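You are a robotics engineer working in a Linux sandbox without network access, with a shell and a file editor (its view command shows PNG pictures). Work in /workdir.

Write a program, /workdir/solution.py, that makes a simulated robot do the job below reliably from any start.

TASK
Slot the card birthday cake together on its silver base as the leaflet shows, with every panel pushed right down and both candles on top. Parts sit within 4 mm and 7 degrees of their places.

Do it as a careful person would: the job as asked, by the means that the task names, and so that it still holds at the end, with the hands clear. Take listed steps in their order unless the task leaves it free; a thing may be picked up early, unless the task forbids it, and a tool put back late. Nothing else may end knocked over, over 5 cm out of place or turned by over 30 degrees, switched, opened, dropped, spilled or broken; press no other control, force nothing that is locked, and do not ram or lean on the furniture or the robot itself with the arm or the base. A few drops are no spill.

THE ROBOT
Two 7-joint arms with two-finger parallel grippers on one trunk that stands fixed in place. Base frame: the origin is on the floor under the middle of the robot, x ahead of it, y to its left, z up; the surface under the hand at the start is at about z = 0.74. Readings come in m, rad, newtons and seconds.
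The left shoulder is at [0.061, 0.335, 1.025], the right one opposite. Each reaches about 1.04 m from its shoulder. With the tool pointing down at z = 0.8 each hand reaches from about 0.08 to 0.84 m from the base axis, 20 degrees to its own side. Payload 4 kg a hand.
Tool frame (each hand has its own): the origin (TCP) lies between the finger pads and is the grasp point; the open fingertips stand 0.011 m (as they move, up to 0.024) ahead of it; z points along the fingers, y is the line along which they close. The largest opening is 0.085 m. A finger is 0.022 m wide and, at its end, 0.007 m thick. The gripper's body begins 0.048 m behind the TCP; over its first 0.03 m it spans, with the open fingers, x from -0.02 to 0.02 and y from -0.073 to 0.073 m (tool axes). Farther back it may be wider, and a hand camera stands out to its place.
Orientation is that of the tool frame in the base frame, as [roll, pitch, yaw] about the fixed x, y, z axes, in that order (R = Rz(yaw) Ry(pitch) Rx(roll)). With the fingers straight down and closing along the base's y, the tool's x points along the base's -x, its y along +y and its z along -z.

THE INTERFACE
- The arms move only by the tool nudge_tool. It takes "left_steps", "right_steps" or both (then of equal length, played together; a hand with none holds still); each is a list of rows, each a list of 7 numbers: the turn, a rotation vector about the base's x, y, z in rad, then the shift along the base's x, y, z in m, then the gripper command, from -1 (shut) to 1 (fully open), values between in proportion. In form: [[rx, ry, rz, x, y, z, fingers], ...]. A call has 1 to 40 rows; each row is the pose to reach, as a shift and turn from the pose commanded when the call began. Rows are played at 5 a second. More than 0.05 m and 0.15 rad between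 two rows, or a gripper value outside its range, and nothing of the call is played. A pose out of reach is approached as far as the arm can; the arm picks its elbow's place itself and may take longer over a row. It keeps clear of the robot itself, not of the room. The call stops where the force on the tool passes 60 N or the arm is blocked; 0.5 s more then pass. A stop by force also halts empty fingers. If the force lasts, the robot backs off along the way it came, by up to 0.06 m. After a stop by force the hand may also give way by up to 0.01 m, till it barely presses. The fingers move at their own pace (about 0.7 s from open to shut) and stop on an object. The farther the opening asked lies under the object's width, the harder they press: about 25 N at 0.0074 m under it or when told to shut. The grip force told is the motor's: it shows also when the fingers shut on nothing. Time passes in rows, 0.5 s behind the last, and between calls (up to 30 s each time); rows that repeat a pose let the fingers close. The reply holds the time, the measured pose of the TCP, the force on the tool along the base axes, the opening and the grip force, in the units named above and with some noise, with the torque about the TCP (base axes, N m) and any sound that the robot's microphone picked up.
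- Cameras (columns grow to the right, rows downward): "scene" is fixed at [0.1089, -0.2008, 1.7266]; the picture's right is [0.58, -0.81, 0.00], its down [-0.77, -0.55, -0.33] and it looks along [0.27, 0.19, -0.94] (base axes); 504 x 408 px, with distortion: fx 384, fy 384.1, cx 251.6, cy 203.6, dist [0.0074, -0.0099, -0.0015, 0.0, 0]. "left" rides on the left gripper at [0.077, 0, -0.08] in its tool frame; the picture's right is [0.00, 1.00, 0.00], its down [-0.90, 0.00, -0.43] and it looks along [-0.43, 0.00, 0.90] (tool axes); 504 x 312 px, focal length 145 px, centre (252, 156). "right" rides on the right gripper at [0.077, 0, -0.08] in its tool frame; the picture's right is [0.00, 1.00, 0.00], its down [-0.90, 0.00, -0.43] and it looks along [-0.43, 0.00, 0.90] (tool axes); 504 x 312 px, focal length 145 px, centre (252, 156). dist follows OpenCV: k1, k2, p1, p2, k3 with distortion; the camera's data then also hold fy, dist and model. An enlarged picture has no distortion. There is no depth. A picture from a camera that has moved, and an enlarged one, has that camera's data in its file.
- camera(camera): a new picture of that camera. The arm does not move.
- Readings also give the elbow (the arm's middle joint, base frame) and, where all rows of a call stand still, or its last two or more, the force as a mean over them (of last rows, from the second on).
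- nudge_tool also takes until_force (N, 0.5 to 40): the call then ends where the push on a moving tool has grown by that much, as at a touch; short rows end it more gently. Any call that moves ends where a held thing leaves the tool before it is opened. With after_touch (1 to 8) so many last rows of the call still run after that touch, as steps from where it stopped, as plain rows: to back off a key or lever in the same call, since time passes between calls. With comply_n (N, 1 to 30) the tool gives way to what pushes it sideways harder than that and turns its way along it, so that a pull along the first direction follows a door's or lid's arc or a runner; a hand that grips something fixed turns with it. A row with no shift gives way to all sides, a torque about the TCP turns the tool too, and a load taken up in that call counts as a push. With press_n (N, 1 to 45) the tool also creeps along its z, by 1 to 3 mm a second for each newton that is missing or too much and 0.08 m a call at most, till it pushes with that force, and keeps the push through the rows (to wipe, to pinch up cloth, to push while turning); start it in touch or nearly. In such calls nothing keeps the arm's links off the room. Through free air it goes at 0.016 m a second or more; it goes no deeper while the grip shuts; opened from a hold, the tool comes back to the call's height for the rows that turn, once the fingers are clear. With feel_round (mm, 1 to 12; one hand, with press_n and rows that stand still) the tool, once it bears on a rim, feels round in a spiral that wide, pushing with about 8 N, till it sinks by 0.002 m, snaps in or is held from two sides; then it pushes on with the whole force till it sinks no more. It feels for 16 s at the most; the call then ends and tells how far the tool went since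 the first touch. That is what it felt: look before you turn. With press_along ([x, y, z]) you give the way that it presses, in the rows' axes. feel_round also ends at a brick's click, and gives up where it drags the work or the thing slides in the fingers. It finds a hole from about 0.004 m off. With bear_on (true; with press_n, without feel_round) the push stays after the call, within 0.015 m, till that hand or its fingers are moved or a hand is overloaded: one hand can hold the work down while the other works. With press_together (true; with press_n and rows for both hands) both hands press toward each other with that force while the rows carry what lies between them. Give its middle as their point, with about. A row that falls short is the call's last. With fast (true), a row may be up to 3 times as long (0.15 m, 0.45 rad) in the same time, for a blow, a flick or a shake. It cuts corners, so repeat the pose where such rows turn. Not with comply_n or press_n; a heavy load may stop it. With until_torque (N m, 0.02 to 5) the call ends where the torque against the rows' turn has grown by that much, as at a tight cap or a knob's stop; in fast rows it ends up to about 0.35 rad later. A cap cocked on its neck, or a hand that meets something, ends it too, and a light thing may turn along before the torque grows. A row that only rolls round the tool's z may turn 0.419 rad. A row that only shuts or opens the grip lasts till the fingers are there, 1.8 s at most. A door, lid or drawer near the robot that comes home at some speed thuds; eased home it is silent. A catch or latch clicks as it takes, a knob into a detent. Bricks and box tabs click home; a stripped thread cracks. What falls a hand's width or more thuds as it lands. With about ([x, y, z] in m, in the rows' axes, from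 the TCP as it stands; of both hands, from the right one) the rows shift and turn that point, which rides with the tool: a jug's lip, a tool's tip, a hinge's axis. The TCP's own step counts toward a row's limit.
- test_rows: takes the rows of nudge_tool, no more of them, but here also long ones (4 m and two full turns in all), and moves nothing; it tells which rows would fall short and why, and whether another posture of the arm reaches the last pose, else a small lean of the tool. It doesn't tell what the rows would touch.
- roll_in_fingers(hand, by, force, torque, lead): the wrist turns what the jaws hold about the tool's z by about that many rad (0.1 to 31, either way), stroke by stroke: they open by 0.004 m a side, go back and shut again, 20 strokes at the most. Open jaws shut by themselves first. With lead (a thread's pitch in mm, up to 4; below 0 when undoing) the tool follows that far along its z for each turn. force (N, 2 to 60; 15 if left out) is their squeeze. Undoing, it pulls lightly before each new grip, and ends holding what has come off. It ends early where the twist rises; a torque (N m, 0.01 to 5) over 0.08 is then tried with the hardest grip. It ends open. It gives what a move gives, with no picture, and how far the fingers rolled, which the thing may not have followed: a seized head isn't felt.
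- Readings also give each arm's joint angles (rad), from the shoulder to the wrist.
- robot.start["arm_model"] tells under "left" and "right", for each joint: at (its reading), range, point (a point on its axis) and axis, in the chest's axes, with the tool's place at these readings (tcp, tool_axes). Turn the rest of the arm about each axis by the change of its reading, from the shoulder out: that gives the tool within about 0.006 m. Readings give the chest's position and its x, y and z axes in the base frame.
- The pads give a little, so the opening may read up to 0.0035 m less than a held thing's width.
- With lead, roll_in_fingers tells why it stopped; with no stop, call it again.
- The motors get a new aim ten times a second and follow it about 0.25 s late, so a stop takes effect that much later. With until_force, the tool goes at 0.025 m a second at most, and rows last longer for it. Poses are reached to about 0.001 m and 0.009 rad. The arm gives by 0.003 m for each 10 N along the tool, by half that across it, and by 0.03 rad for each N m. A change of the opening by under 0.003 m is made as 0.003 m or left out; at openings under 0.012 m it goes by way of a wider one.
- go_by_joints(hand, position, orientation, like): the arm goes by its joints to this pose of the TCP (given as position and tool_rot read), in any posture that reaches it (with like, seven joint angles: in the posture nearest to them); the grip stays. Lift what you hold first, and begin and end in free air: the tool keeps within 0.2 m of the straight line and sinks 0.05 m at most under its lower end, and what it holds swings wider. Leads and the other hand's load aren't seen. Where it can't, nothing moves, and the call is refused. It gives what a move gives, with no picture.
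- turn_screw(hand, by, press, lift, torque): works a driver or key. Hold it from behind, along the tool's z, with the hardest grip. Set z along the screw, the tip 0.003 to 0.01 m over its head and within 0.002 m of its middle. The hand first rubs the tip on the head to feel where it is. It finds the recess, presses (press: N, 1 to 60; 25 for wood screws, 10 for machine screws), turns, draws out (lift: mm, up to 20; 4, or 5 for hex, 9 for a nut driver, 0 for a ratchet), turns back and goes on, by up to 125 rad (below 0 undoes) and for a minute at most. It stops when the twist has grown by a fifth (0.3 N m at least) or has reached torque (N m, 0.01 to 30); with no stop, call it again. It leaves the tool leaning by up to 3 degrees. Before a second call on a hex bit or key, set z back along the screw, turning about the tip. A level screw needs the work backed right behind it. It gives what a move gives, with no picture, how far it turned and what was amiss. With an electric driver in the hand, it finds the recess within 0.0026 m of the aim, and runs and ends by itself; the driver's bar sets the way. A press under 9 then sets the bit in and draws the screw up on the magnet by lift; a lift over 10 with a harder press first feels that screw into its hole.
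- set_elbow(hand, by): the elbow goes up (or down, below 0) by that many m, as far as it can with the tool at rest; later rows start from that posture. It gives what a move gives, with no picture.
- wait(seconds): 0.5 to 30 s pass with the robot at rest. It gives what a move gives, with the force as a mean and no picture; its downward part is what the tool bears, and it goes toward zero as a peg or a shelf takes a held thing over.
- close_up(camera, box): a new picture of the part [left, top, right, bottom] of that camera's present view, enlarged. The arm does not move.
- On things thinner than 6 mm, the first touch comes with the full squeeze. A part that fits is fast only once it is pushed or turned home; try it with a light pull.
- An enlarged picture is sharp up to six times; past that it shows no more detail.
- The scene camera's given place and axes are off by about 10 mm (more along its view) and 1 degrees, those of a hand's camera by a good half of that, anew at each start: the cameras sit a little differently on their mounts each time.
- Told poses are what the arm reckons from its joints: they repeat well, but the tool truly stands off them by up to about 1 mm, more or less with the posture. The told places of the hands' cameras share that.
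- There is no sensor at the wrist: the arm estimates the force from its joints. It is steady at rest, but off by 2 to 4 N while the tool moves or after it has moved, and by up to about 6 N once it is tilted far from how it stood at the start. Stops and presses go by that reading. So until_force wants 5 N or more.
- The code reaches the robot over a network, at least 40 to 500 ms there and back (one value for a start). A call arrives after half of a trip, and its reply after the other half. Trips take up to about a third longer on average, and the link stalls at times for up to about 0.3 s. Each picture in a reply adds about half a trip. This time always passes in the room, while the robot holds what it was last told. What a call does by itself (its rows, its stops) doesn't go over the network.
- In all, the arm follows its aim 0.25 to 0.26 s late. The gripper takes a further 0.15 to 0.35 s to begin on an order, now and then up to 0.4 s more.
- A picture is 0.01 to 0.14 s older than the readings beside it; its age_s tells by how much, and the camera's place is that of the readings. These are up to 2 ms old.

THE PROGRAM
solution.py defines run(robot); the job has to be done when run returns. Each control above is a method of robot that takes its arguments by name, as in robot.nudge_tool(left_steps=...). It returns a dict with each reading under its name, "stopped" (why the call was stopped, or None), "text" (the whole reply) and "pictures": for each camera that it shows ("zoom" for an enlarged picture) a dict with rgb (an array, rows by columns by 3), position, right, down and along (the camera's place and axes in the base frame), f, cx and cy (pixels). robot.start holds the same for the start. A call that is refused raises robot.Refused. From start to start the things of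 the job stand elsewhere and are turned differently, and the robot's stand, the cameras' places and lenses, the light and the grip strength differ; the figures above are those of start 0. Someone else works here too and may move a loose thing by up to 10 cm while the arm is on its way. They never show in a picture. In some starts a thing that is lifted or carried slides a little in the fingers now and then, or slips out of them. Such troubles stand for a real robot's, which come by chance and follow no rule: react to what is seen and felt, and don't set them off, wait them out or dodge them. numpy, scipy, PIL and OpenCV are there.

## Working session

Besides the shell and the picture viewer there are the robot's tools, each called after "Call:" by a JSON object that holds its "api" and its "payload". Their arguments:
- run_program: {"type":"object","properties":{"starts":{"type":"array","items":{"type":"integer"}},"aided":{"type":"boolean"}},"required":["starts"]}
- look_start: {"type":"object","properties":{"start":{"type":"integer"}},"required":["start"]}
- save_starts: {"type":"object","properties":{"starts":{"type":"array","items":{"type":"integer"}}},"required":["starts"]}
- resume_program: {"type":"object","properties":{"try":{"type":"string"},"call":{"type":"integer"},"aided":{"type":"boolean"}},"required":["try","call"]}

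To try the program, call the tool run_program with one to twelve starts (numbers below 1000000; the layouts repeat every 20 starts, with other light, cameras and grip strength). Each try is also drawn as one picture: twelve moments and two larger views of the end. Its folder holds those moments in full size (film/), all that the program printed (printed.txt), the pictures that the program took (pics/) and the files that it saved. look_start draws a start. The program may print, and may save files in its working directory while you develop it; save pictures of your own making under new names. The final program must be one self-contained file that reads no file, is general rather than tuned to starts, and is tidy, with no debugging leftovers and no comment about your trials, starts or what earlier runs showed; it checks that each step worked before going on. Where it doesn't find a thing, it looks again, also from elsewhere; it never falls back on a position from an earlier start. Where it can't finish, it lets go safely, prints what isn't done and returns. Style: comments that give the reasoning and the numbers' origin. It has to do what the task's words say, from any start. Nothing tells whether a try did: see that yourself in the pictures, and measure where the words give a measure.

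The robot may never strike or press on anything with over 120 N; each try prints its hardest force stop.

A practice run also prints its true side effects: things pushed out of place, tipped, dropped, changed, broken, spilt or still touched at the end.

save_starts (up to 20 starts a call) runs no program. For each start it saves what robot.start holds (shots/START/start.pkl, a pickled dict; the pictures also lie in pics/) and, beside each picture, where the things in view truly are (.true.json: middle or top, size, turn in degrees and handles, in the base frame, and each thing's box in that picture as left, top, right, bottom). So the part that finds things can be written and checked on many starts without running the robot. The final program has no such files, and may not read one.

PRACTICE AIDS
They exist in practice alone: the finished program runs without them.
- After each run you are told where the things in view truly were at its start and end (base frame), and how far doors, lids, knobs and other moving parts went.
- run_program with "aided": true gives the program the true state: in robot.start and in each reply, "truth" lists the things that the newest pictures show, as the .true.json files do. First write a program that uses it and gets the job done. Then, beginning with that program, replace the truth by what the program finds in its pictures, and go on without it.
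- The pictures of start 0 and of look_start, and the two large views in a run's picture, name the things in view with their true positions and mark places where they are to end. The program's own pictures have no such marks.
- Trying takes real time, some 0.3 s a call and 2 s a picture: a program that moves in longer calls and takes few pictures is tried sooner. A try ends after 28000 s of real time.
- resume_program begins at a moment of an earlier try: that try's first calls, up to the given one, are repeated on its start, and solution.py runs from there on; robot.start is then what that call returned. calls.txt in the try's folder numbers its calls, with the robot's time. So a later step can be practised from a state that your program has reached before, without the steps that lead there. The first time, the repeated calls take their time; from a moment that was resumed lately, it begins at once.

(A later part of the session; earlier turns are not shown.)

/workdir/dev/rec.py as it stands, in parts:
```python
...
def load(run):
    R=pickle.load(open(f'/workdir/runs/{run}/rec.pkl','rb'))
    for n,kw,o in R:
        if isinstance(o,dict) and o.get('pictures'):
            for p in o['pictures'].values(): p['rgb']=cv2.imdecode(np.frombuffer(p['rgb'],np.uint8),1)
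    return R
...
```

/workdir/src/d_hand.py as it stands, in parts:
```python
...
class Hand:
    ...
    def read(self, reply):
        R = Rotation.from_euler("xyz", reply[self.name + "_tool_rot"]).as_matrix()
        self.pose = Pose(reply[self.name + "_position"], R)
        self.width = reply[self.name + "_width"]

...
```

```bash
cd /workdir && cat src/e_job.py; cat dev/wrap.py; cat build.sh
```

```text
# ----------------------------------------------------------------------------------- the job
# Heights count from the base's top. The tallest things are the panels (0.088) and, at the very
# end, the candles on them (0.127).

CARRY = 0.11              # a carried panel's lowest point
CARRY_CANDLE = 0.145
LOOK = 0.13               # the tool while it looks at a standing part
TRAVEL = 0.2              # the empty tool
OVERVIEW = 0.3


class Aim:
    """How likely a slot is to lie so far off where it was seen, along the card and across it.

    The cameras are good to about 1 mm. Most of that error is the same from one part to the
    next, so what the taps tell is kept for the next part of the kind.
    """
    STEP = 0.1 * MM

    def __init__(self, play):
        self.play = np.array(play)
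        self.offsets = grid([0, 0, 0], 4 * MM, self.STEP)
        self.chance = np.exp(-(length(self.offsets) / MM) ** 2 / 2)

    def best(self):
        catches = ndimage.gaussian_filter(self.chance, 0.6 * self.play / self.STEP, mode="constant")
        return self.offsets[np.unravel_index(catches.argmax(), catches.shape)]

    def note(self, offset, went_in):
        fits = 0.9 * np.exp(-length((self.offsets - offset)[..., :2] / self.play) ** 4) + 0.02
        self.chance *= fits if went_in else 1 - fits
        if went_in:
            self.chance = ndimage.gaussian_filter(self.chance, 0.5 * MM / self.STEP)


class Job:
    def __init__(self, robot):
        self.robot = robot
        self.hands = [Hand(robot, "left"), Hand(robot, "right")]    # the worker, the watcher
        self.base = None
        self.todo = leaflet()
        self.emptied = []         # where the parts that are on the cake were taken from
        self.aims = {colour: Aim(play) for colour, play in PLAY.items()}

    @property
    def worker(self):
        return self.hands[0]

    @property
    def watcher(self):
        return self.hands[1]

    def over_base(self, x, y, z):
        return self.base.p + [x, y, z]

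    def do(self):
        self.find_base()
        self.calibrate(self.worker)
        self.go_aside(self.worker)
        self.calibrate(self.watcher)
        candles = [part for part in self.todo if not part.tiers]
        while self.todo:
            self.add(self.todo[0])
            self.todo.pop(0)
        self.stand_up(candles)

    # ---- the base and the cameras

    def find_base(self):
        """Look for the base from beside the table's middle, then from nearer and farther."""
        for x in (0.45, 0.35, 0.55):
            for hand in self.hands:
                hand.unwind([x, hand.side * 0.3, TABLE + 0.34])
            middle = [0.5, 0, TABLE + BOARD_THICKNESS + BASE_THICKNESS]
            scene = View(self.robot.camera(camera="scene")["pictures"]["scene"])
            spots = [spot_base(view, middle, 0.35) for view in [scene] + [h.look() for h in self.hands]]
            place, score = max(spots, key=lambda spot: spot[1])
            if score > DISC_SCORE:
                self.base = upright(place)
                return
        raise Trouble("the base is nowhere to be seen")

    def respot_base(self, hand):
        """Find the base anew in a whole picture: it is loose, and may have been moved."""
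        place, score = spot_base(hand.look(), self.base.p, 0.15)
        if score > DISC_SCORE:
            self.base = Pose(place, self.base.R)

    def calibrate(self, hand):
        """Find how the hand's camera really sits, and the base with it.

        Three views half a turn apart in all swing the camera round the tool's axis, which
        shows where that axis is. A fourth, slanted one from aside fixes the heights.
        """
        for _ in range(3):
            hand.move(pointing_down(self.over_base(0, 0, TRAVEL), hand.neutral))
            self.respot_base(hand)
            sightings = []
            for quarters in (1, 2, 3):
                hand.move(pointing_down(self.over_base(0, 0, 0.11), hand.side * quarters * QUARTER))
                seen, edges = empty_base_edges(hand.look(self.base(BASE_BOX * 1.1)), self.base)
                self.base = seen.at_height(self.base.p[2])
                sightings.append(edges)
            self.watch(hand)
            sightings.append(empty_base_edges(hand.look(self.base(BASE_BOX * 1.1)), self.base)[1])
            mount, base, misfit = fit_mount(sightings, self.base)
            # A view has 210 edge points; those of a good fit lie within about 0.15 mm.
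            if min(len(edges.points) for edges in sightings) > 80 and np.mean(abs(misfit) < 0.5) > 0.85:
                hand.mount, self.base = mount, base
                return
        raise Trouble(f"the {hand.name} camera's views of the base do not agree")

    def go_aside(self, hand, ahead=0.0):
        """Go high over the hand's half of the board, well clear of the other hand."""
        clear = self.base.p[2] + TRAVEL + 0.03    # going by the joints, it may sink by 0.05
        if hand.aim.p[2] < clear - 0.01:
            hand.move(hand.rise_to(clear))
        hand.unwind(self.over_base(ahead, hand.side * 0.29, OVERVIEW))

    def watch(self, hand, swing=0.0):
        """Stand beside the base, looking across it with the fingers out of the picture."""
        beside = pointing_down([0, hand.side * 0.21, 0.23], hand.inward, lean=0.7)
        post = upright(self.base.p, hand.side * swing) * beside
        if length(hand.aim.p - post.p) > 0.015:
            hand.move(hand.rise_to(self.base.p[2] + TRAVEL), post, opening=WIDE)

    def see_base(self, slots=()):
        """Measure the base with the worker's camera, which shares the errors of its arm."""
        hand = self.worker
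        base = track_base(hand.look(self.base(BASE_BOX)), self.base, slots)
        if base is None:
            self.respot_base(hand)
            base = track_base(hand.look(self.base(BASE_BOX)), self.base, slots)
        if base is None:
            raise Trouble("the base is not in view")
        self.base = base

    def see_slots(self):
        """Measure the base's turn too: from over its middle, all the empty slots are in view."""
        hand = self.worker
        slots = np.array([part.place.p[0] for part in self.todo if part.colour == "pink"])
        if len(slots):
            over = pointing_down(self.over_base(0, 0, TRAVEL), self.seat(self.todo[0]).yaw)
            hand.move(hand.rise_to(over.p[2]), over)
            self.see_base(slots)

    # ---- finding and taking a part

    def find(self, part):
        """Where the part stands; the hand on whose side that is becomes the worker."""
        for ahead, swing in ((0, 0), (-0.06, 0.35), (0.04, -0.35)):
            for _ in self.hands:
                hand = self.worker
                self.go_aside(hand, ahead)
                half = corners([-0.22, -hand.side * 0.1, 0], [0.2, hand.side * 0.45, 0])
                guesses = survey(hand.look(self.base.p + half), self.base, part)
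                # An empty holder looks much like a small panel, so those come last.
                guesses.sort(key=lambda guess: any(length(guess.p - p) < 0.025 for p in self.emptied))
                for guess in guesses:
                    if hand.side * (guess.p[1] - self.base.p[1]) > -0.12:
                        pose = self.look_closely(part, guess, swing)
                        if pose:
                            return pose
                self.hands.reverse()
        raise Trouble("it was not found standing on the board")

    def look_closely(self, part, guess, swing):
        """Look at the part's face, about 35 degrees from above, from beyond it."""
        hand = self.worker
        yaw = nearest_yaw(guess.yaw + QUARTER, hand.neutral) + swing
        for lean in np.linspace(0.3, 0, 7):       # upright enough to be within reach
            spot = upright(guess.p, yaw)(-X * lean / 15)
            tool = pointing_down(spot, yaw, lean).at_height(self.base.p[2] + LOOK)
            if hand.reach(tool) < WRIST_FAR:
                break
        travel = self.base.p[2] + TRAVEL
        hand.move(hand.rise_to(travel), tool.at_height(travel), tool, opening=WIDE)
        return match_standing(hand.look(guess(part.box(15 * MM))), part, guess)

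    def grip_pose(self, part, pose):
        """The tool's pose to take the part that stands there."""
        hand = self.worker

        def tool(along, lean):
            tips = [along, 0, part.height - part.grip_depth]
            return pose * pointing_down(tips, lean=lean) * Pose(-Z * FINGERTIP)

        if hand.reach(tool(part.grip_along, 0)) > WRIST_NEAR:
            return tool(part.grip_along, 0)
        # Too near the shoulder: take it towards the end (45 mm out clears the crossing panel
        # at 30 mm) and lean the wrist away along the card.
        away = np.sign((pose.p - hand.shoulder) @ pose.R[:, 0])
        along = away * min(45 * MM, part.width / 2) if part.tiers else 0
        for lean in np.linspace(0, 0.35, 15):
            if hand.reach(tool(along, -away * lean)) > WRIST_NEAR:
                break
        return tool(along, -away * lean)

    def take(self, part, pose):
        """Grip the standing part by its faces; False if the grip failed."""
        hand = self.worker
        tool = self.grip_pose(part, pose)
        over = tool.at_height(self.base.p[2] + LOOK)
        hand.move(hand.rise_to(over.p[2]), over, tool.shifted(Z * (part.grip_depth + 10 * MM)),
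                  opening=APPROACH)
        if hand.push(tool) < 3 * MM:
            hand.set_fingers(SHUT)
            if CARD / 2 < hand.width < 2 * CARD:
                self.note_hold(pose)
                return True
        self.let_go()
        return False

    def note_hold(self, pose):
        """Note where the part lies in the fingers. The pads hold it square and in their middle."""
        held = self.worker.pose.inverse() * pose
        self.worker.held = Pose(held.p * [1, 0, 1], turn(np.cross(held.R[:, 1], Y)) @ held.R)

    # ---- putting it in

    def holding_at(self, pose):
        """The tool's pose that brings the held part to this pose."""
        return pose * self.worker.held.inverse()

    def carry(self, part, pose):
        """Draw the held part straight up, gently at first, and bring it high over this pose."""
        hand = self.worker
        z = self.base.p[2] + (CARRY + part.tab if part.tiers else CARRY_CANDLE)
        now = hand.aim * hand.held
        way = [now.shifted(Z * 8 * MM), now.at_height(z), pose.at_height(z)]
        hand.move(*map(self.holding_at, way))

    def inspect(self, part):
        """Show the part's face to the watcher over the base, to see how it lies in the fingers."""
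        hand = self.worker
        self.carry(part, upright(self.base.p, hand.neutral))
        for swing in (0, 0.25):
            self.watch(self.watcher, swing)
            guess = hand.pose * hand.held
            pose = match_held(self.watcher.look(guess(part.box(20 * MM))), part, guess)
            if pose:
                self.note_hold(pose)
                return

    def seat(self, part):
        """The part's place on the base, turned the way round that suits the wrist."""
        place = self.base * part.place
        return upright(place.p, nearest_yaw(place.yaw, self.worker.side * 2.5 * QUARTER))

    def lower(self, seat, catch, release, aim):
        """Tap with the held part till its slot takes it, and lower it; True if it is in.

        A tap asks for 4 mm more than the slot's mouth allows, which makes about 6 N. Heights
        are good to about 1 mm, so a part that bears 2 mm early has slid in the fingers.
        """
        hand = self.worker
        for _ in range(5):
            offset = aim.best()
            over, tap, end = (self.holding_at(seat * Pose(offset + Z * height))
                              for height in (catch + 3 * MM, catch - 4 * MM, release))
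            over_mouth = hand.push(over, over, tap) - 4 * MM
            if over_mouth > 2 * MM:
                return False
            aim.note(offset, went_in=over_mouth < -2 * MM)
            if over_mouth < -2 * MM:
                # A cream panel's last crossing lies 17 mm over its seat.
                return hand.push(end) + release < 14 * MM
        return False

    def put_in(self, part):
        """Bring the held part into its place; True if it went in."""
        for attempt in range(4):
            if attempt:
                self.inspect(part)
                self.see_slots()
            self.carry(part, self.seat(part))
            self.see_base()
            # However far it may have slid in the fingers, it hangs clear at this height.
            clear = part.catch + part.grip_depth + 3 * MM
            self.worker.move(self.holding_at(self.seat(part).shifted(Z * clear)))
            self.see_base()
            if self.lower(self.seat(part), part.catch, part.release, self.aims[part.colour]):
                return True
        return False

    def put_back(self, part, pose):
        """Stand the held part in its holder again."""
        self.carry(part, pose)
        self.worker.move(self.holding_at(pose.shifted(Z * (HOLDER + part.grip_depth + 3 * MM))))
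        self.lower(pose, HOLDER, 0, Aim(PLAY["pink"]))

    def let_go(self):
        """Take any push off, open just enough, and draw the fingers straight up."""
        hand = self.worker
        hand.held = None
        hand.play([hand.pose])
        hand.set_fingers(max(RELEASE, hand.opening))
        hand.move(hand.aim.shifted(Z * 0.035), step=0.02)

    def press_down(self, part):
        """Push on the panel's top edge with the shut fingertips; True if that edge is home.

        Touch tells a height to 0.6 mm and the cameras that of the base to 0.9 mm.
        """
        hand = self.worker
        tips = pointing_down([part.grip_along, 0, part.height])
        tool = self.seat(part) * tips * Pose(-Z * FINGERTIP)
        over = tool.shifted(Z * 0.025)
        hand.move(over.at_height(max(over.p[2], hand.aim.p[2])), over, opening=SHUT)
        proud = hand.push(tool.shifted(-Z * 6 * MM)) - 6 * MM
        hand.move(over)
        return abs(proud) < 3 * MM

    def is_home(self, part):
        """Check the part just let go: a panel by pushing it down, a candle by sight."""
        if part.tiers:
            return self.press_down(part)
        self.watch(self.worker)
        return self.see_candle(part) is not None

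    def add(self, part):
        """Put one part on the cake, and check that it is there."""
        for _ in range(6):
            self.see_slots()
            pose = self.find(part)
            self.watch(self.watcher)
            wanted = self.worker.side * (2.5 if part.tiers else 1.5) * QUARTER
            pose = upright(pose.p, nearest_yaw(pose.yaw, wanted))
            if not self.take(part, pose):
                continue
            try:
                if not self.put_in(part):
                    self.put_back(part, pose)
                    self.let_go()
                    continue
            except Slipped:
                # Over its place it may have dropped right in; else it has to be found anew.
                if length((self.worker.pose.p - self.seat(part).p)[:2]) > 0.06:
                    continue
            self.let_go()
            if self.is_home(part):
                self.emptied.append(pose.p)
                return
        raise Trouble("it would not go into its place")

    # ---- the candles

    def see_candle(self, part):
        """The pose of the candle on the cake, or None.

        From its own side, its lowest 25 mm show against the tall cream panel.
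        """
        seat = self.base * part.place
        hand = max(self.hands, key=lambda hand: hand.side * part.place.p[1])
        for swing in (0, 0.25):
            self.watch(hand, swing)
            pose = match_candle(hand.look(seat(part.box(15 * MM))), seat, 0, 25 * MM,
                                [5 * MM, 0, 4 * MM, 0, 0.2, 0])
            if pose and abs(pose.p[2] - seat.p[2]) < 3.5 * MM:
                return pose
        return None

    def stand_up(self, candles):
        """See that the candles stand upright, and right those that lean.

        A candle balances on the pink panel's edge within 3 degrees, or tips over to 9.
        """
        shifts = np.zeros(len(candles))
        for _ in range(8):
            poses = [self.see_candle(part) for part in candles]
            if not all(poses):
                raise Trouble("a candle is not in its place")
            leans = np.array([pose.R[:, 2] @ self.base.R[:, 0] for pose in poses])
            worst = abs(leans).argmax()
            if abs(leans[worst]) < np.radians(4.5):
                return
            self.cage(candles[worst], shifts[worst])
            self.watch(self.worker)
            shifts[worst] -= np.sign(leans[worst]) * MM
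        raise Trouble("a candle leans")

    def cage(self, part, shift):
        """Bring the fingers up to both edges of a candle, 1.5 mm short of squeezing it."""
        hand = self.worker
        tips = (self.base * part.place)([shift, 0, CANDLE_BODY - 8 * MM])
        tool = pointing_down(tips + Z * FINGERTIP, self.base.yaw + hand.inward)
        hand.move(tool.at_height(self.base.p[2] + TRAVEL), tool.shifted(Z * 0.03), opening=40 * MM)
        if hand.push(tool) < 3 * MM:
            hand.set_fingers(CANDLE_WIDTH + 1.5 * MM)
            hand.set_fingers(30 * MM)
        self.let_go()

    def finish(self):
        """Take both hands clear. What one still holds is first set down, on a free spot."""
        for hand in self.hands:
            with suppress(Trouble, self.robot.Refused):
                self.go_aside(hand)


def run(robot):
    job = Job(robot)
    try:
        job.do()
        print("The cake is built.")
    except (Trouble, robot.Refused) as trouble:
        print(f"Stopped: {trouble}.")
        print("Not done: " + ", ".join(part.name for part in job.todo))
    job.finish()


# ======== dev wrapper ========
import pickle as _pk, traceback as _tb, time as _time, functools as _ft
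_LOG=open('log.txt','w'); _REC=[]; _ST={'truth':[], 'clock':0,'last':None}
def _log(*a):
    print('%6.1f'%_ST['clock'],*a,file=_LOG,flush=True)
def _pack(o):
    o=dict(o)
    if o.get('pictures'):
        o['pictures']={k:{**p,'rgb':cv2.imencode('.png',p['rgb'])[1].tobytes()} for k,p in o['pictures'].items()}
    return o
class _Rec:
    def __init__(s,r):
        s._r=r; s.start=r.start; s.Refused=r.Refused; _REC.append(('start',{},_pack(r.start))); _ST['truth']=r.start.get('truth',[])
    def __getattr__(s,n):
        def f(**kw):
            try: o=getattr(s._r,n)(**kw)
            except s.Refused as e:
                _REC.append((n,kw,str(e))); _log('REFUSED',n,e); raise
            _REC.append((n,kw,_pack(o)))
            if 'truth' in o: _ST['truth']=o['truth']
            if 'clock' in o: _ST['clock']=o['clock']
            if 'left_position' in o: _ST['last']=o
            if o.get('stopped') and 'until_force' not in kw: _log('STOP #%d'%(len(_REC)-1),o['stopped'])
            for l in o['text'].split('\n'):
                if 'out of reach' in l or 'sound' in l.lower() or 'thud' in l: _log('TEXT #%d'%(len(_REC)-1),l[:200])
            return o
        return f
def _r(v,k=1): return np.round(np.array(v)*1e3,k).tolist()
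def _terr(name,c):
    T=[t for t in _ST['truth'] if name in t['name']]
    if not T: return ''
    t=min(T,key=lambda t:length(t['centre']-c)); return 'err %s tyaw %s ttilt %s'%(_r(c-t['centre']),t['yaw'],t['tilt'])
def _after(owner,name,say):
    f=owner[name] if isinstance(owner,dict) else getattr(owner,name)
    @_ft.wraps(f)
    def g(*a,**k):
        t=_time.process_time(); r=f(*a,**k)
        try: _log('#%d'%(len(_REC)-1),name,say(r,*a,**k),'(%.1fs)'%(_time.process_time()-t) if _time.process_time()-t>1 else '')
        except Exception as e: _log(name,'logfail',repr(e))
        return r
    if isinstance(owner,dict): owner[name]=g
    else: setattr(owner,name,g)
def _mid(part,pose): return pose(Z*(part.height-part.tab)/2)
_G=globals()
_after(_G,'fit_mount',lambda r,s,b:'mount %s base %s yaw %.4f good %.2f n %s %s'%(_r(r[0].p),_r(r[1].p),r[1].yaw,np.mean(abs(r[2])<.5),[len(e.points) for e in s],_terr('slotted',r[1].p-Z*.006)))
_after(_G,'track_base',lambda r,v,b,s:r and 'moved %s yaw %.2f %s'%(_r((r.p-b.p)[:2],2),np.degrees(r.yaw),_terr('slotted',r.p-Z*.006)))
_after(_G,'survey',lambda r,v,b,p:'%s %s'%(p.name,[(_r(q.p[:2]-b.p[:2],0),round(np.degrees(q.yaw))) for q in r]))
_after(_G,'match_standing',lambda r,v,p,g:r and 'from guess %s yaw %.1f %s'%(_r(r.p-g.p),np.degrees(r.yaw),_terr(p.name[:9],_mid(p,r))))
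_after(_G,'match_held',lambda r,v,p,g:r and 'from guess %s tilt %.1f %s'%(_r(_mid(p,r)-_mid(p,g)),np.degrees(turn_between(g.R,r.R)@g.R[:,1]),_terr(p.name[:9],_mid(p,r))))
_after(Aim,'note',lambda r,a,o,went_in:'%s %s'%(_r(o[:2]),went_in))
_after(Job,'see_candle',lambda r,j,p:r and 'at %s lean %.1f %s'%(_r(r.p-(j.base*p.place).p),np.degrees(r.R[0,2]),_terr('candle',_mid(p,r))))
_after(Hand,'push',lambda r,h,*t,**k:'short %.1f lat %s F %s %s'%(r*1e3,_r((t[-1].inverse()*h.pose).p[:2],2),_ST['last'][h.name+'_ft_force'],'stop' if _REC[-1][2]['stopped'] else ''))
for _n in ('lower','press_down','add','take','put_back','cage'):
    if hasattr(Job,_n): _after(Job,_n,lambda r,j,*a,**k:'%s %s'%(getattr(a[0],'name',''),_r(r) if isinstance(r,float) else r))
_after(Hand,'unwind',lambda r,h,p:'%s off %s q %s'%(h.name,_r(h.pose.p-p),_ST['last'][h.name+'_joint angles']))
_init=Trouble.__init__
def _tinit(s,*a): _log('TROUBLE #%d'%(len(_REC)-1),*a); _init(s,*a)
Trouble.__init__=_tinit
_run=run
def run(robot):
    try: _run(_Rec(robot))
    finally:
        _pk.dump(_REC,open('rec.pkl','wb')); _LOG.flush()
#!/bin/bash
# build.sh [dev]
cd /workdir
if [ "$1" = dev ]; then cat src/*.py dev/wrap.py > solution.py; else cat src/*.py > solution.py; fi
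python -c "import ast;ast.parse(open('solution.py').read())" && wc -l solution.py
```

```bash
cd /workdir && ls runs | tail -30; ls runs/028_start105; cat dev/summ.py; grep -n "TROUBLE\|TEXT" runs/*/log.txt | grep -i "slip\|thud" | head -60
```

```text
016_start28
016_start30
016_start41
016_start42
016_start43
017_start41
018_start41
019_start1
020_start1
021_start1
022_start1
023_start1
024_start1
025_start1
026_start43
027_start27
027_start28
027_start34
028_start100
028_start101
028_start102
028_start103
028_start104
028_start105
028_start106
028_start107
028_start108
028_start109
028_start110
028_start111
calls.txt
film
film.png
log.txt
pics
printed.txt
rec.pkl
solution.py
"""Summary of dev runs: python dev/summ.py 014"""
import sys,glob,re,pickle,numpy as np
for d in sorted(glob.glob(f'/workdir/runs/{sys.argv[1]}_start*'),key=lambda d:int(d.split('start')[1])):
    L=open(d+'/log.txt').read().split('\n'); R=pickle.load(open(d+'/rec.pkl','rb'))
    O=[o for n,k,o in R if isinstance(o,dict) and 'left_elbow' in o]
    taps=[];n=0;press=[];t0=0;held=[]
    for i,l in enumerate(L):
        if ' note ' in l: n+=1
        if ' take ' in l: t0=float(l.split()[0])
        if ' note ' in l and 'True' in l: held.append(float(l.split()[0])-t0)
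        if ' lower ' in l: taps.append('%d%s'%(n,'' if 'True' in l else 'x')); n=0
        if ' press_down ' in l: press.append('%.1f'%(float(L[i-1].split('short')[1].split()[0])-6))
    lean=[re.search(r'lean (\S+)',l).group(1) for l in L if 'see_candle' in l and 'lean' in l]
    print('==',d.split('/')[-1],'t=%d'%O[-1]['clock'],open(d+'/printed.txt').read().strip()[:150].replace('\n',' | '))
    print('   taps',' '.join(taps),'| press',' '.join(press),'| lean',' '.join(lean),'| held %.1f'%np.mean(held or [0]))
    for l in L:
        e=re.search(r'err \[(.*?)\]',l); bad=e and max(abs(float(v)) for v in e.group(1).split(','))>3
        if bad or re.search('TROUBLE|STOP|TEXT|REFUSED|match_held|put_back|cage|logfail|(take|press_down) .*False|(match_\\w+|track_base|see_candle) None',l): print('  ',l[:170])
runs/014_start2/log.txt:53: 183.3 TEXT #96 heard: thud
runs/014_start2/log.txt:54: 183.3 TROUBLE #96 it slipped out of the fingers
runs/014_start28/log.txt:35: 144.8 TROUBLE #76 it slipped out of the fingers
runs/014_start30/log.txt:47: 199.5 TROUBLE #97 it slipped out of the fingers
runs/014_start30/log.txt:65: 265.1 TEXT #128 heard: thud
runs/014_start30/log.txt:66: 265.1 TROUBLE #128 it slipped out of the fingers
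runs/027_start28/log.txt:28: 116.5 TEXT #59 heard: thud
runs/027_start28/log.txt:29: 116.5 TROUBLE #59 it slipped out of the fingers
runs/028_start102/log.txt:161: 446.0 TROUBLE #249 it slipped out of the fingers
runs/028_start105/log.txt:13:  72.6 TEXT #37 heard: thud
runs/028_start105/log.txt:14:  72.6 TROUBLE #37 it slipped out of the fingers
runs/028_start106/log.txt:205: 508.6 TROUBLE #297 it slipped out of the fingers
runs/028_start110/log.txt:36: 130.9 TROUBLE #69 it slipped out of the fingers
```

```bash
cd /workdir && ls dev view cases; cat dev/lib0.py
```

```text
cases:
013_start12.pkl
013_start5.pkl
013_start7.pkl
014_start11.pkl
014_start2.pkl
014_start24.pkl
014_start25.pkl
014_start27.pkl
014_start28.pkl
014_start30.pkl
014_start34.pkl

dev:
capture.py
e1.py
e10.py
e11.py
e12.py
e13.py
e14.py
e15.py
e16.py
e17.py
e18.py
e19.py
e2.py
e3.py
e4.py
e5.py
e6.py
e7.py
e8.py
e9.py
kin.py
lib0.py
rec.py
rect.py
rect2.py
rect3.py
regress.py
replay.py
sheet.py
summ.py
t1.py
t2.py
t3.py
t4.py
t5.py
t6.py
t7.py
t8.py
t9.py
wrap.py

view:
a.png
b.png
grip.png
r_lp_1.png
r_mp_0.png
r_tp_0.png
r_tp_1.png
r_tp_2.png
scenes0.png
scenes1.png
import numpy as np, cv2, pickle, json
from scipy.spatial.transform import Rotation as Rot

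def rpy(r): return Rot.from_euler('xyz', r).as_matrix()
DOWN = rpy([np.pi,0,np.pi])
def Rz(a): return Rot.from_rotvec([0,0,a]).as_matrix()
def Ry(a): return Rot.from_rotvec([0,a,0]).as_matrix()
def Rx(a): return Rot.from_rotvec([a,0,0]).as_matrix()
def gw(w): return 2*w/0.085-1
def ori(yaw,lean=0,roll=0): return Rz(yaw)@Ry(-lean)@Rx(roll)@DOWN
PI=np.pi
class Bot:
    def __init__(s, robot):
        s.r=robot; s.last=robot.start
        s.p={h:np.array(robot.start[h+'_position'],float) for h in('left','right')}
        s.R={h:rpy(robot.start[h+'_tool_rot']) for h in('left','right')}
        s.g={h:(1. if robot.start[h+'_width']>0.08 else -1 if robot.start[h+'_grasp_force']>10 else gw(robot.start[h+'_width'])) for h in ('left','right')}
        s.n=0; s.v=True
    def move(s,h,p=None,R=None,g=None,step=0.04,rs=0.12,hold=1,**kw):
        p=s.p[h] if p is None else np.array(p,float); R=s.R[h] if R is None else R
        g=s.g[h] if g is None else g
        d=p-s.p[h]; w=Rot.from_matrix(R@s.R[h].T).as_rotvec()
        n=int(max(1,np.ceil(np.linalg.norm(d)/step),np.ceil(np.linalg.norm(w)/rs)))
        rows=[[*(w*k/n),*(d*k/n),g] for k in range(1,n+1)]
        rows+=[rows[-1]]*hold
        rows=[[float(v) for v in r] for r in rows]
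        o=s.r.nudge_tool(**{h+'_steps':rows},**kw)
        s.p[h]=p; s.R[h]=R; s.g[h]=g; s.last=o
        short=[l for l in o['text'].split('\n') if 'out of reach' in l]
        if o['stopped'] or short:
            print('STOP',o['stopped'],short); s.p[h]=np.array(o[h+'_position']); s.R[h]=rpy(o[h+'_tool_rot'])
        if s.v: print(h,'->',np.round(p,4),o[h+'_position'],o[h+'_tool_rot'],o[h+'_ft_force'],o[h+'_width'],o['clock'])
        return o
    def state(s): return {k:v for k,v in s.last.items() if k!='pictures'}
    def shot(s,cam,name,box=None):
        if box is None: o=s.r.camera(camera=cam); pic=o['pictures'][cam]
        else: o=s.r.close_up(camera=cam,box=box); pic=o['pictures']['zoom']
        pic=dict(pic); pic['state']={k:v for k,v in o.items() if k!='pictures'}; pic['cam']=cam
        pickle.dump(pic,open(name+'.pkl','wb'))
        cv2.imwrite(name+'.png',pic['rgb'][:,:,::-1])
        return pic

def proj(pic,P):
    d=np.atleast_2d(P)-pic['position']
    z=d@pic['along']
    return np.c_[pic['cx']+pic['f']*(d@pic['right'])/z, pic['cy']+pic['f']*(d@pic['down'])/z]
def campic(b,h):
    p=np.array(b.last[h+'_position']);R=rpy(b.last[h+'_tool_rot'])
    return dict(position=p+R@[0.077,0,-0.08],right=R@[0,1,0],down=R@[-0.9025,0,-0.4307],along=R@[-0.4307,0,0.9025],f=144.6,cx=252,cy=156)
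def boxat(b,h,P,zoom):
    u,v=proj(campic(b,h),P)[0]; w=252/zoom; hh=156/zoom
    u=np.clip(u,w,504-w); v=np.clip(v,hh,312-hh)
    return [float(u-w),float(v-hh),float(u+w),float(v+hh)]
```

```bash
cd /workdir && python - <<'E'
import pickle,numpy as np
for d,c in [('014_start2',96),('014_start28',76),('014_start30',97),('014_start30',128),('027_start28',59),('028_start102',249),('028_start105',37),('028_start106',297),('028_start110',69)]:
    R=pickle.load(open(f'runs/{d}/rec.pkl','rb'))
    print('==',d,c)
    for k in range(c-1,c+1):
        n,kw,o=R[k]
        h='left' if 'left_steps' in kw else 'right'
        if n=='nudge_tool':
            print(k,n,len(kw[h+'_steps']),'rows end',np.round(kw[h+'_steps'][-1],3),'clock',o['clock'],o[h+'_position'],o[h+'_width'],o[h+'_grasp_force'],o['stopped'])
        else: print(k,n)
    print(R[c][2]['text'][:400].replace('\n',' | '))
E
```

```text
== 014_start2 96
95 nudge_tool 4 rows end [ 0.    0.    0.    0.    0.    0.02 -1.  ] clock 180.5 [0.4416, 0.3046, 0.8533] 0.0024 25.7 None
96 nudge_tool 15 rows end [-0.    -0.    -1.567  0.023 -0.291  0.102 -1.   ] clock 183.3 [0.4569, 0.1072, 0.9555] 0.0 23.4 stopped in row 11 (left hand): the held thing left the tool; the commanded pose is now the measured one
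clock: 183.3 | left_position: [0.4569, 0.1072, 0.9555] | left_tool_rot: [-3.137, 0.0, 0.506] | left_ft_force: [-0.1, 1.8, -0.1] | left_ft_torque: [-0.36, -0.08, -0.15] | left_width: 0.0 | left_grasp_force: 23.4 | left_joint angles: [0.597, 0.431, 0.124, 1.611, -0.054, 1.108, -0.965] | left_elbow: [0.2088, 0.235, 1.4071] | right_position: [0.4696, -0.1922, 0.9932] | right_tool_rot: [-3.135, 0.696, -1.566] | right_ft_for
== 014_start28 76
75 nudge_tool 1 rows end [ 0.  0.  0.  0.  0.  0. -1.] clock 143.0 [0.5412, 0.3037, 0.8335] 0.0025 28.7 None
76 nudge_tool 4 rows end [ 0.    0.    0.    0.    0.    0.02 -1.  ] clock 144.8 [0.5415, 0.3033, 0.8541] 0.0 26.9 stopped in row 4 (left hand): the held thing left the tool; the commanded pose is now the measured one
clock: 144.8 | left_position: [0.5415, 0.3033, 0.8541] | left_tool_rot: [-3.137, 0.002, 1.564] | left_ft_force: [0.4, -0.3, 0.4] | left_ft_torque: [0.0, 0.04, -0.04] | left_width: 0.0 | left_grasp_force: 26.9 | left_joint angles: [0.497, 0.702, 0.719, 1.676, -0.539, 0.979, -1.147] | left_elbow: [0.3051, 0.2051, 1.3432] | right_position: [0.5604, -0.2001, 0.9921] | right_tool_rot: [-3.141, 0.7, -1.567] | right_ft_force:
== 014_start30 97
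96 nudge_tool 1 rows end [ 0.  0.  0.  0.  0.  0. -1.] clock 197.6 [0.4843, 0.2557, 0.8055] 0.0024 15.9 None
97 nudge_tool 4 rows end [ 0.    0.    0.    0.    0.    0.02 -1.  ] clock 199.5 [0.4836, 0.2555, 0.8252] 0.0 16.9 stopped in row 4 (left hand): the held thing left the tool; the commanded pose is now the measured one
clock: 199.5 | left_position: [0.4836, 0.2555, 0.8252] | left_tool_rot: [-3.138, 0.003, 1.573] | left_ft_force: [1.3, 0.6, -0.2] | left_ft_torque: [-0.11, 0.1, -0.02] | left_width: 0.0 | left_grasp_force: 16.9 | left_joint angles: [0.628, 0.654, 0.684, 1.888, -0.567, 0.806, -1.21] | left_elbow: [0.2739, 0.1829, 1.3563] | right_position: [0.5659, -0.2391, 0.9932] | right_tool_rot: [-3.138, 0.704, -1.567] | right_ft_forc
== 014_start30 128
127 nudge_tool 4 rows end [ 0.    0.    0.    0.    0.    0.02 -1.  ] clock 262.9 [0.4283, 0.2563, 0.8253] 0.0024 15.6 None
128 nudge_tool 15 rows end [ 0.     0.    -1.567  0.135 -0.287  0.102 -1.   ] clock 265.1 [0.4774, 0.1512, 0.928] 0.0 17.4 stopped in row 8 (left hand): the held thing left the tool; the commanded pose is now the measured one
clock: 265.1 | left_position: [0.4774, 0.1512, 0.928] | left_tool_rot: [-3.14, -0.002, 1.0] | left_ft_force: [-2.6, 2.0, 0.2] | left_ft_torque: [-0.28, -0.46, -0.17] | left_width: 0.0 | left_grasp_force: 17.4 | left_joint angles: [0.815, 0.501, 0.613, 1.679, -0.319, 1.065, -1.103] | left_elbow: [0.2059, 0.185, 1.3921] | right_position: [0.5659, -0.2392, 0.9933] | right_tool_rot: [-3.138, 0.703, -1.567] | right_ft_force
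== 027_start28 59
58 nudge_tool 1 rows end [ 0.  0.  0.  0.  0.  0. -1.] clock 114.0 [0.5973, 0.3039, 0.8308] 0.0025 28.5 None
59 nudge_tool 12 rows end [-0.     0.    -0.001 -0.002 -0.291  0.122 -1.   ] clock 116.5 [0.5961, 0.0969, 0.9524] 0.0 27.2 stopped in row 10 (left hand): the held thing left the tool; the commanded pose is now the measured one
clock: 116.5 | left_position: [0.5961, 0.0969, 0.9524] | left_tool_rot: [3.14, -0.003, 1.569] | left_ft_force: [0.9, 0.7, 1.3] | left_ft_torque: [-0.2, 0.1, -0.02] | left_width: 0.0 | left_grasp_force: 27.2 | left_joint angles: [0.742, 0.794, 0.726, 1.11, -0.497, 1.403, -1.663] | left_elbow: [0.288, 0.131, 1.317] | right_position: [0.5602, -0.1992, 0.9925] | right_tool_rot: [-3.138, 0.696, -1.566] | right_ft_force: [-1
== 028_start102 249
248 nudge_tool 1 rows end [ 0.  0.  0.  0.  0.  0. -1.] clock 444.5 [0.3256, -0.0251, 0.803] 0.0024 27.3 None
249 nudge_tool 17 rows end [-0.002  0.002 -1.575  0.138  0.025  0.157 -1.   ] clock 446.0 [0.3278, -0.026, 0.9297] 0.0 26.6 stopped in row 5 (right hand): the held thing left the tool; the commanded pose is now the measured one
clock: 446.0 | left_position: [0.4666, 0.2248, 0.9929] | left_tool_rot: [3.14, 0.704, 1.569] | left_ft_force: [1.1, -1.2, 0.4] | left_ft_torque: [0.31, 0.01, 0.13] | left_width: 0.0853 | left_grasp_force: 0.1 | left_joint angles: [-0.08, 0.398, 0.208, 1.806, -0.789, 1.293, -0.925] | left_elbow: [0.223, 0.3491, 1.4118] | right_position: [0.3278, -0.026, 0.9297] | right_tool_rot: [3.14, 0.002, 1.566] | right_ft_force: [-
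== 028_start105 37
36 nudge_tool 1 rows end [ 0.  0.  0.  0.  0.  0. -1.] clock 70.0 [0.5029, 0.2542, 0.8563] 0.0023 28.1 None
37 nudge_tool 12 rows end [ 0.002 -0.     0.001 -0.089 -0.291  0.122 -1.   ] clock 72.6 [0.4143, -0.0347, 0.978] 0.0 24.3 stopped in row 12 (left hand): the held thing left the tool; the commanded pose is now the measured one
clock: 72.6 | left_position: [0.4143, -0.0347, 0.978] | left_tool_rot: [3.138, -0.009, 1.572] | left_ft_force: [-1.0, 0.1, -0.4] | left_ft_torque: [0.14, -0.02, -0.06] | left_width: 0.0 | left_grasp_force: 24.3 | left_joint angles: [1.084, 0.548, 0.471, 1.384, -0.243, 1.271, -2.171] | left_elbow: [0.1691, 0.137, 1.382] | right_position: [0.4131, -0.247, 0.9922] | right_tool_rot: [3.138, 0.7, -1.571] | right_ft_force: [
== 028_start106 297
296 nudge_tool 1 rows end [ 0.  0.  0.  0.  0.  0. -1.] clock 507.2 [0.3257, -0.0747, 0.8023] 0.0023 34.3 None
297 nudge_tool 17 rows end [ 0.003 -0.003 -1.569  0.139  0.054  0.157 -1.   ] clock 508.6 [0.3273, -0.0755, 0.932] 0.0 30.4 stopped in row 5 (right hand): the held thing left the tool; the commanded pose is now the measured one
clock: 508.6 | left_position: [0.4657, 0.1749, 0.9924] | left_tool_rot: [-3.136, 0.699, 1.578] | left_ft_force: [0.8, -1.2, 0.9] | left_ft_torque: [0.13, 0.13, -0.11] | left_width: 0.0848 | left_grasp_force: 0.1 | left_joint angles: [0.087, 0.38, 0.265, 1.836, -0.845, 1.236, -0.99] | left_elbow: [0.218, 0.322, 1.415] | right_position: [0.3273, -0.0755, 0.932] | right_tool_rot: [3.138, -0.005, 1.567] | right_ft_force: [
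== 028_start110 69
68 nudge_tool 1 rows end [ 0.  0.  0.  0.  0.  0. -1.] clock 129.1 [0.5973, 0.2541, 0.8319] 0.0023 17.3 None
69 nudge_tool 12 rows end [ 0.002  0.     0.002 -0.002 -0.29   0.122 -1.   ] clock 130.9 [0.598, 0.2357, 0.954] 0.0 16.4 stopped in row 5 (left hand): the held thing left the tool; the commanded pose is now the measured one
clock: 130.9 | left_position: [0.598, 0.2357, 0.954] | left_tool_rot: [3.138, -0.002, 1.573] | left_ft_force: [1.3, 1.2, 0.3] | left_ft_torque: [-0.4, 0.11, -0.06] | left_width: 0.0 | left_grasp_force: 16.4 | left_joint angles: [0.567, 0.703, 0.75, 1.292, -0.471, 1.321, -1.398] | left_elbow: [0.2959, 0.188, 1.3431] | right_position: [0.5574, -0.2448, 0.9927] | right_tool_rot: [-3.14, 0.703, -1.571] | right_ft_force: [0
```

```bash
cd /workdir && python - <<'E'
import glob,re
for f in sorted(glob.glob('runs/0*/log.txt')):
    L=open(f).read().split('\n'); n=0; part=''; ev=[]
    for l in L:
        if ' take ' in l and 'True' in l: n+=1; part=' '.join(l.split('take ')[1].split()[:2])
        m=re.search(r'match_held from guess \[(.*?)\] tilt (\S+)',l)
        if m:
            v=[float(x) for x in m.group(1).split(',')]
            if max(map(abs,v))>2.5 or abs(float(m.group(2)))>2: ev.append(f'  #{n} {part} slide {v} tilt {m.group(2)}')
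        if 'slipped out' in l: ev.append(f'  #{n} {part} OUT')
    if n: print(f[5:-8],'takes',n, *ev,sep='\n' if 0 else ' ')
E
```

```text
027_start27 takes 11
027_start28 takes 2   #2 medium pink OUT
027_start34 takes 12
028_start100 takes 12
028_start101 takes 12
028_start102 takes 13   #11 candle True OUT
028_start103 takes 12
028_start104 takes 12
028_start105 takes 1   #1 tall pink OUT
028_start106 takes 13   #1 tall pink slide [1.9, -0.6, -6.7] tilt 1.0   #10 low cream slide [-0.6, 0.2, -4.8] tilt -7.4   #12 candle True OUT
028_start107 takes 12
028_start108 takes 12
028_start109 takes 12
028_start110 takes 3   #1 tall pink slide [0.4, -0.8, -3.2] tilt 0.0   #2 medium pink OUT
028_start111 takes 12
```

```bash
cd /workdir && ls runs | head -60 | tr '\n' ' '; echo; sed -n 1,70p runs/014_start30/log.txt | cut -c1-200; grep -c "" runs/01[346]*/log.txt
```

```text
002_start1 003_start1 004_start1 005_start1 006_start1 007_start1 008_start1 009_start1 010_start0 010_start2 010_start3 010_start4 010_start5 010_start6 011_start5 012_start11 012_start12 012_start5 012_start7 013_start12 013_start5 013_start7 014_start11 014_start2 014_start24 014_start25 014_start27 014_start28 014_start30 014_start34 015_start11 015_start2 015_start24 015_start30 016_start11 016_start2 016_start24 016_start28 016_start30 016_start41 016_start42 016_start43 017_start41 018_start41 019_start1 020_start1 021_start1 022_start1 023_start1 024_start1 025_start1 026_start43 027_start27 027_start28 027_start34 028_start100 028_start101 028_start102 028_start103 028_start104 
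   8.6 #1 unwind left off [0.3, -0.2, 0.0] q [0.044, 0.195, -0.035, 1.529, 0.003, 1.419, -0.073] 
  16.6 #2 unwind right off [0.1, 0.0, -0.1] q [0.051, 0.194, -0.031, 1.531, 0.009, 1.417, -0.08] 
  35.9 #15 fit_mount mount [-4.7, -0.5, -17.8] base [564.8, -33.9, 762.7] yaw -0.0000 good 0.99 n [210, 210, 210, 210] err [-0.2, 1.1, 0.7] tyaw -90.0 ttilt 0 
  41.6 #16 unwind left off [0.0, 0.1, 0.1] q [0.349, 0.496, 0.367, 1.169, -0.171, 1.508, -0.01] 
  58.4 #26 fit_mount mount [3.1, -2.0, -6.1] base [564.6, -34.2, 762.5] yaw 0.0015 good 1.00 n [210, 210, 210, 210] err [-0.4, 0.8, 0.5] tyaw -90.0 ttilt 0 
  60.0 #27 unwind left off [-0.0, 0.6, 0.3] q [0.349, 0.496, 0.367, 1.169, -0.171, 1.508, -0.009] 
  60.0 #28 survey tall pink panel [([84.0, 291.0], -88), ([32.0, 291.0], -88), ([-20.0, 292.0], -90), ([-70.0, 291.0], -90), ([-122.0, 290.0], -90)] 
  63.1 #30 match_standing from guess [4.2, -0.1, 0.0] yaw -90.1 err [-0.3, 1.6, 1.0] tyaw -90.0 ttilt 1 
  70.4 #32 push short 0.4 lat [-0.56, -0.03] F [-1.0, 0.4, 0.8]  
  77.6 #36 match_held from guess [-1.2, 0.2, 0.0] tilt -0.0 err [-0.3, 0.6, 0.7] tyaw 180.0 ttilt 0 
  81.5 #38 track_base moved [-0.45, 0.58] yaw 0.03 err [-0.8, 1.4, 0.5] tyaw -90.0 ttilt 0 
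  84.2 #40 track_base moved [0.5, -0.15] yaw 0.03 err [-0.3, 1.3, 0.5] tyaw -90.0 ttilt 0 
  86.1 #41 push short 0.0 lat [-0.3, 0.31] F [0.2, 1.5, -0.1]  
  87.6 #42 push short 0.2 lat [-0.2, 0.31] F [-0.7, 2.1, 1.3]  
  89.2 #43 push short 5.1 lat [0.01, 0.81] F [0.6, 0.1, 7.8]  
  89.2 #43 lower  0.1 
  93.0 #46 add tall pink panel None 
 101.0 #48 unwind left off [-0.3, 0.3, 0.1] q [0.347, 0.496, 0.365, 1.171, -0.171, 1.508, -0.016] 
 101.0 #49 survey medium pink panel [([32.0, 290.0], -89), ([-24.0, 290.0], -90), ([-75.0, 290.0], -90), ([-129.0, 290.0], -90)] 
 104.8 #51 match_standing from guess [0.4, -0.3, 0.0] yaw -90.0 err [-0.4, 1.3, 1.0] tyaw -90.0 ttilt 1 
 111.9 #53 push short 0.2 lat [0.89, -0.77] F [-1.1, -0.1, -0.1]  
 119.2 #57 match_held from guess [-1.1, 0.2, 0.0] tilt 0.0 err [-1.0, 0.1, 0.5] tyaw 180.0 ttilt 0 
 123.1 #59 track_base moved [-0.74, 0.78] yaw -0.04 err [-1.0, 1.1, 0.5] tyaw -90.0 ttilt 0 
 125.9 #61 track_base moved [0.55, -0.21] yaw -0.04 err [-0.5, 0.9, 0.5] tyaw -90.0 ttilt 0 
 128.1 #62 push short 0.0 lat [0.39, 0.39] F [-0.8, -0.9, 0.6]  
 129.5 #63 push short 0.2 lat [0.28, 0.19] F [0.5, 0.4, 1.4]  
 131.2 #64 push short 4.9 lat [0.38, 0.89] F [-1.1, 0.5, 7.9]  
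 131.2 #64 lower  -0.1 
 135.0 #67 add medium pink panel None 
 143.0 #69 unwind left off [0.2, 0.6, 0.4] q [0.351, 0.494, 0.375, 1.175, -0.176, 1.504, -0.005] 
 143.0 #70 survey medium pink panel [([-24.0, 289.0], -90), ([-75.0, 289.0], -90), ([-129.0, 289.0], -90)] 
 146.9 #72 match_standing from guess [-0.5, -0.1, 0.0] yaw -90.0 err [-0.8, 1.2, 1.0] tyaw -90.0 ttilt 1 
 154.1 #74 push short -0.1 lat [0.06, -0.15] F [-1.9, 0.1, 0.8]  
 161.0 #78 match_held from guess [-1.7, 0.3, -0.9] tilt 0.0 err [-0.3, -0.0, 0.5] tyaw -180.0 ttilt 0 
 164.9 #80 track_base moved [-0.67, 1.07] yaw 0.16 err [-0.2, 0.9, 0.5] tyaw -90.0 ttilt 0 
 167.5 #82 track_base moved [0.42, -0.05] yaw 0.16 err [0.3, 0.9, 0.5] tyaw -90.0 ttilt 0 
 169.4 #83 push short 0.4 lat [0.14, 0.25] F [-0.2, -1.9, 0.1]  
 170.9 #84 push short 0.2 lat [-0.36, 0.45] F [-1.3, -0.2, -0.7]  
 172.5 #85 push short 4.2 lat [0.43, 0.95] F [-1.6, 0.1, 8.1]  
 172.5 #85 lower  -0.8 
 176.5 #88 add medium pink panel None 
 184.6 #90 unwind left off [-0.3, -0.3, 0.3] q [0.346, 0.494, 0.367, 1.173, -0.171, 1.508, -0.01] 
 184.6 #91 survey low pink panel [([-81.0, 289.0], -90), ([-137.0, 289.0], -90)] 
 188.3 #93 match_standing from guess [0.8, -0.6, 0.0] yaw 90.0 err [-0.2, 1.0, 1.0] tyaw -90.0 ttilt 0 
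 196.0 #95 push short -0.3 lat [-0.49, -0.73] F [-1.3, -0.5, -1.4]  
 199.5 STOP #97 stopped in row 4 (left hand): the held thing left the tool; the commanded pose is now the measured one
 199.5 TROUBLE #97 it slipped out of the fingers
 206.1 #99 unwind left off [-0.1, 0.3, -0.3] q [0.375, 0.497, 0.417, 1.176, -0.192, 1.508, 0.005] 
 206.1 #100 survey low pink panel [([-82.0, 289.0], -90), ([-137.0, 289.0], -90)] 
 209.9 #102 match_standing from guess [0.3, -1.1, 0.0] yaw 89.9 err [0.0, 0.6, 1.0] tyaw -90.0 ttilt 3 
 217.3 #104 push short 0.2 lat [0.34, 0.08] F [1.0, 0.5, 1.5]  
 224.4 #108 match_held from guess [-1.4, -0.1, -0.3] tilt -0.0 err [-0.4, 0.3, 0.2] tyaw 180.0 ttilt 0 
 228.2 #110 track_base moved [-0.57, 1.49] yaw -0.18 err [-0.3, 1.4, 0.5] tyaw -90.0 ttilt 0 
 231.0 #112 track_base moved [0.36, 0.24] yaw -0.18 err [0.0, 1.6, 0.5] tyaw -90.0 ttilt 0 
 232.9 #113 push short 0.0 lat [0.2, 0.85] F [-1.2, -0.4, 0.6]  
 234.3 #114 push short 0.8 lat [-0.4, 0.46] F [-2.0, -0.7, 3.0]  
 235.9 #115 push short 4.6 lat [0.61, 0.65] F [-0.8, -2.5, 2.8] stop 
 235.9 #115 lower  -0.4 
 239.7 #118 add low pink panel None (1.1s)
 248.2 #120 unwind left off [0.3, 0.5, 0.7] q [0.354, 0.494, 0.384, 1.175, -0.175, 1.506, 0.0] 
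 248.2 #121 survey low pink panel [([-137.0, 286.0], -90)] 
 252.2 #123 match_standing from guess [0.3, 0.1, 0.0] yaw 90.0 err [-0.2, 1.1, 1.0] tyaw -90.0 ttilt 0 
 259.6 #125 push short 0.1 lat [-0.18, -0.2] F [-1.7, -0.2, 0.4]  
 265.1 STOP #128 stopped in row 8 (left hand): the held thing left the tool; the commanded pose is now the measured one
 265.1 TEXT #128 heard: thud
 265.1 TROUBLE #128 it slipped out of the fingers
 270.6 #130 unwind left off [0.8, -0.3, -0.1] q [0.367, 0.496, 0.408, 1.178, -0.192, 1.504, 0.009] 
 270.6 #131 survey low pink panel [([-99.0, 259.0], -78)] 
 274.6 #133 match_standing None 
 279.5 #134 unwind right off [0.1, 0.2, -0.0] q [0.243, 0.478, 0.389, 1.199, -0.175, 1.494, 0.119] 
runs/013_start12/log.txt:166
runs/013_start5/log.txt:46
runs/013_start7/log.txt:173
runs/014_start11/log.txt:95
runs/014_start2/log.txt:76
runs/014_start24/log.txt:165
runs/014_start25/log.txt:94
runs/014_start27/log.txt:195
runs/014_start28/log.txt:181
runs/014_start30/log.txt:82
runs/014_start34/log.txt:173
runs/016_start11/log.txt:127
runs/016_start2/log.txt:127
runs/016_start24/log.txt:127
runs/016_start28/log.txt:127
runs/016_start30/log.txt:127
runs/016_start41/log.txt:79
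runs/016_start42/log.txt:127
runs/016_start43/log.txt:127
```

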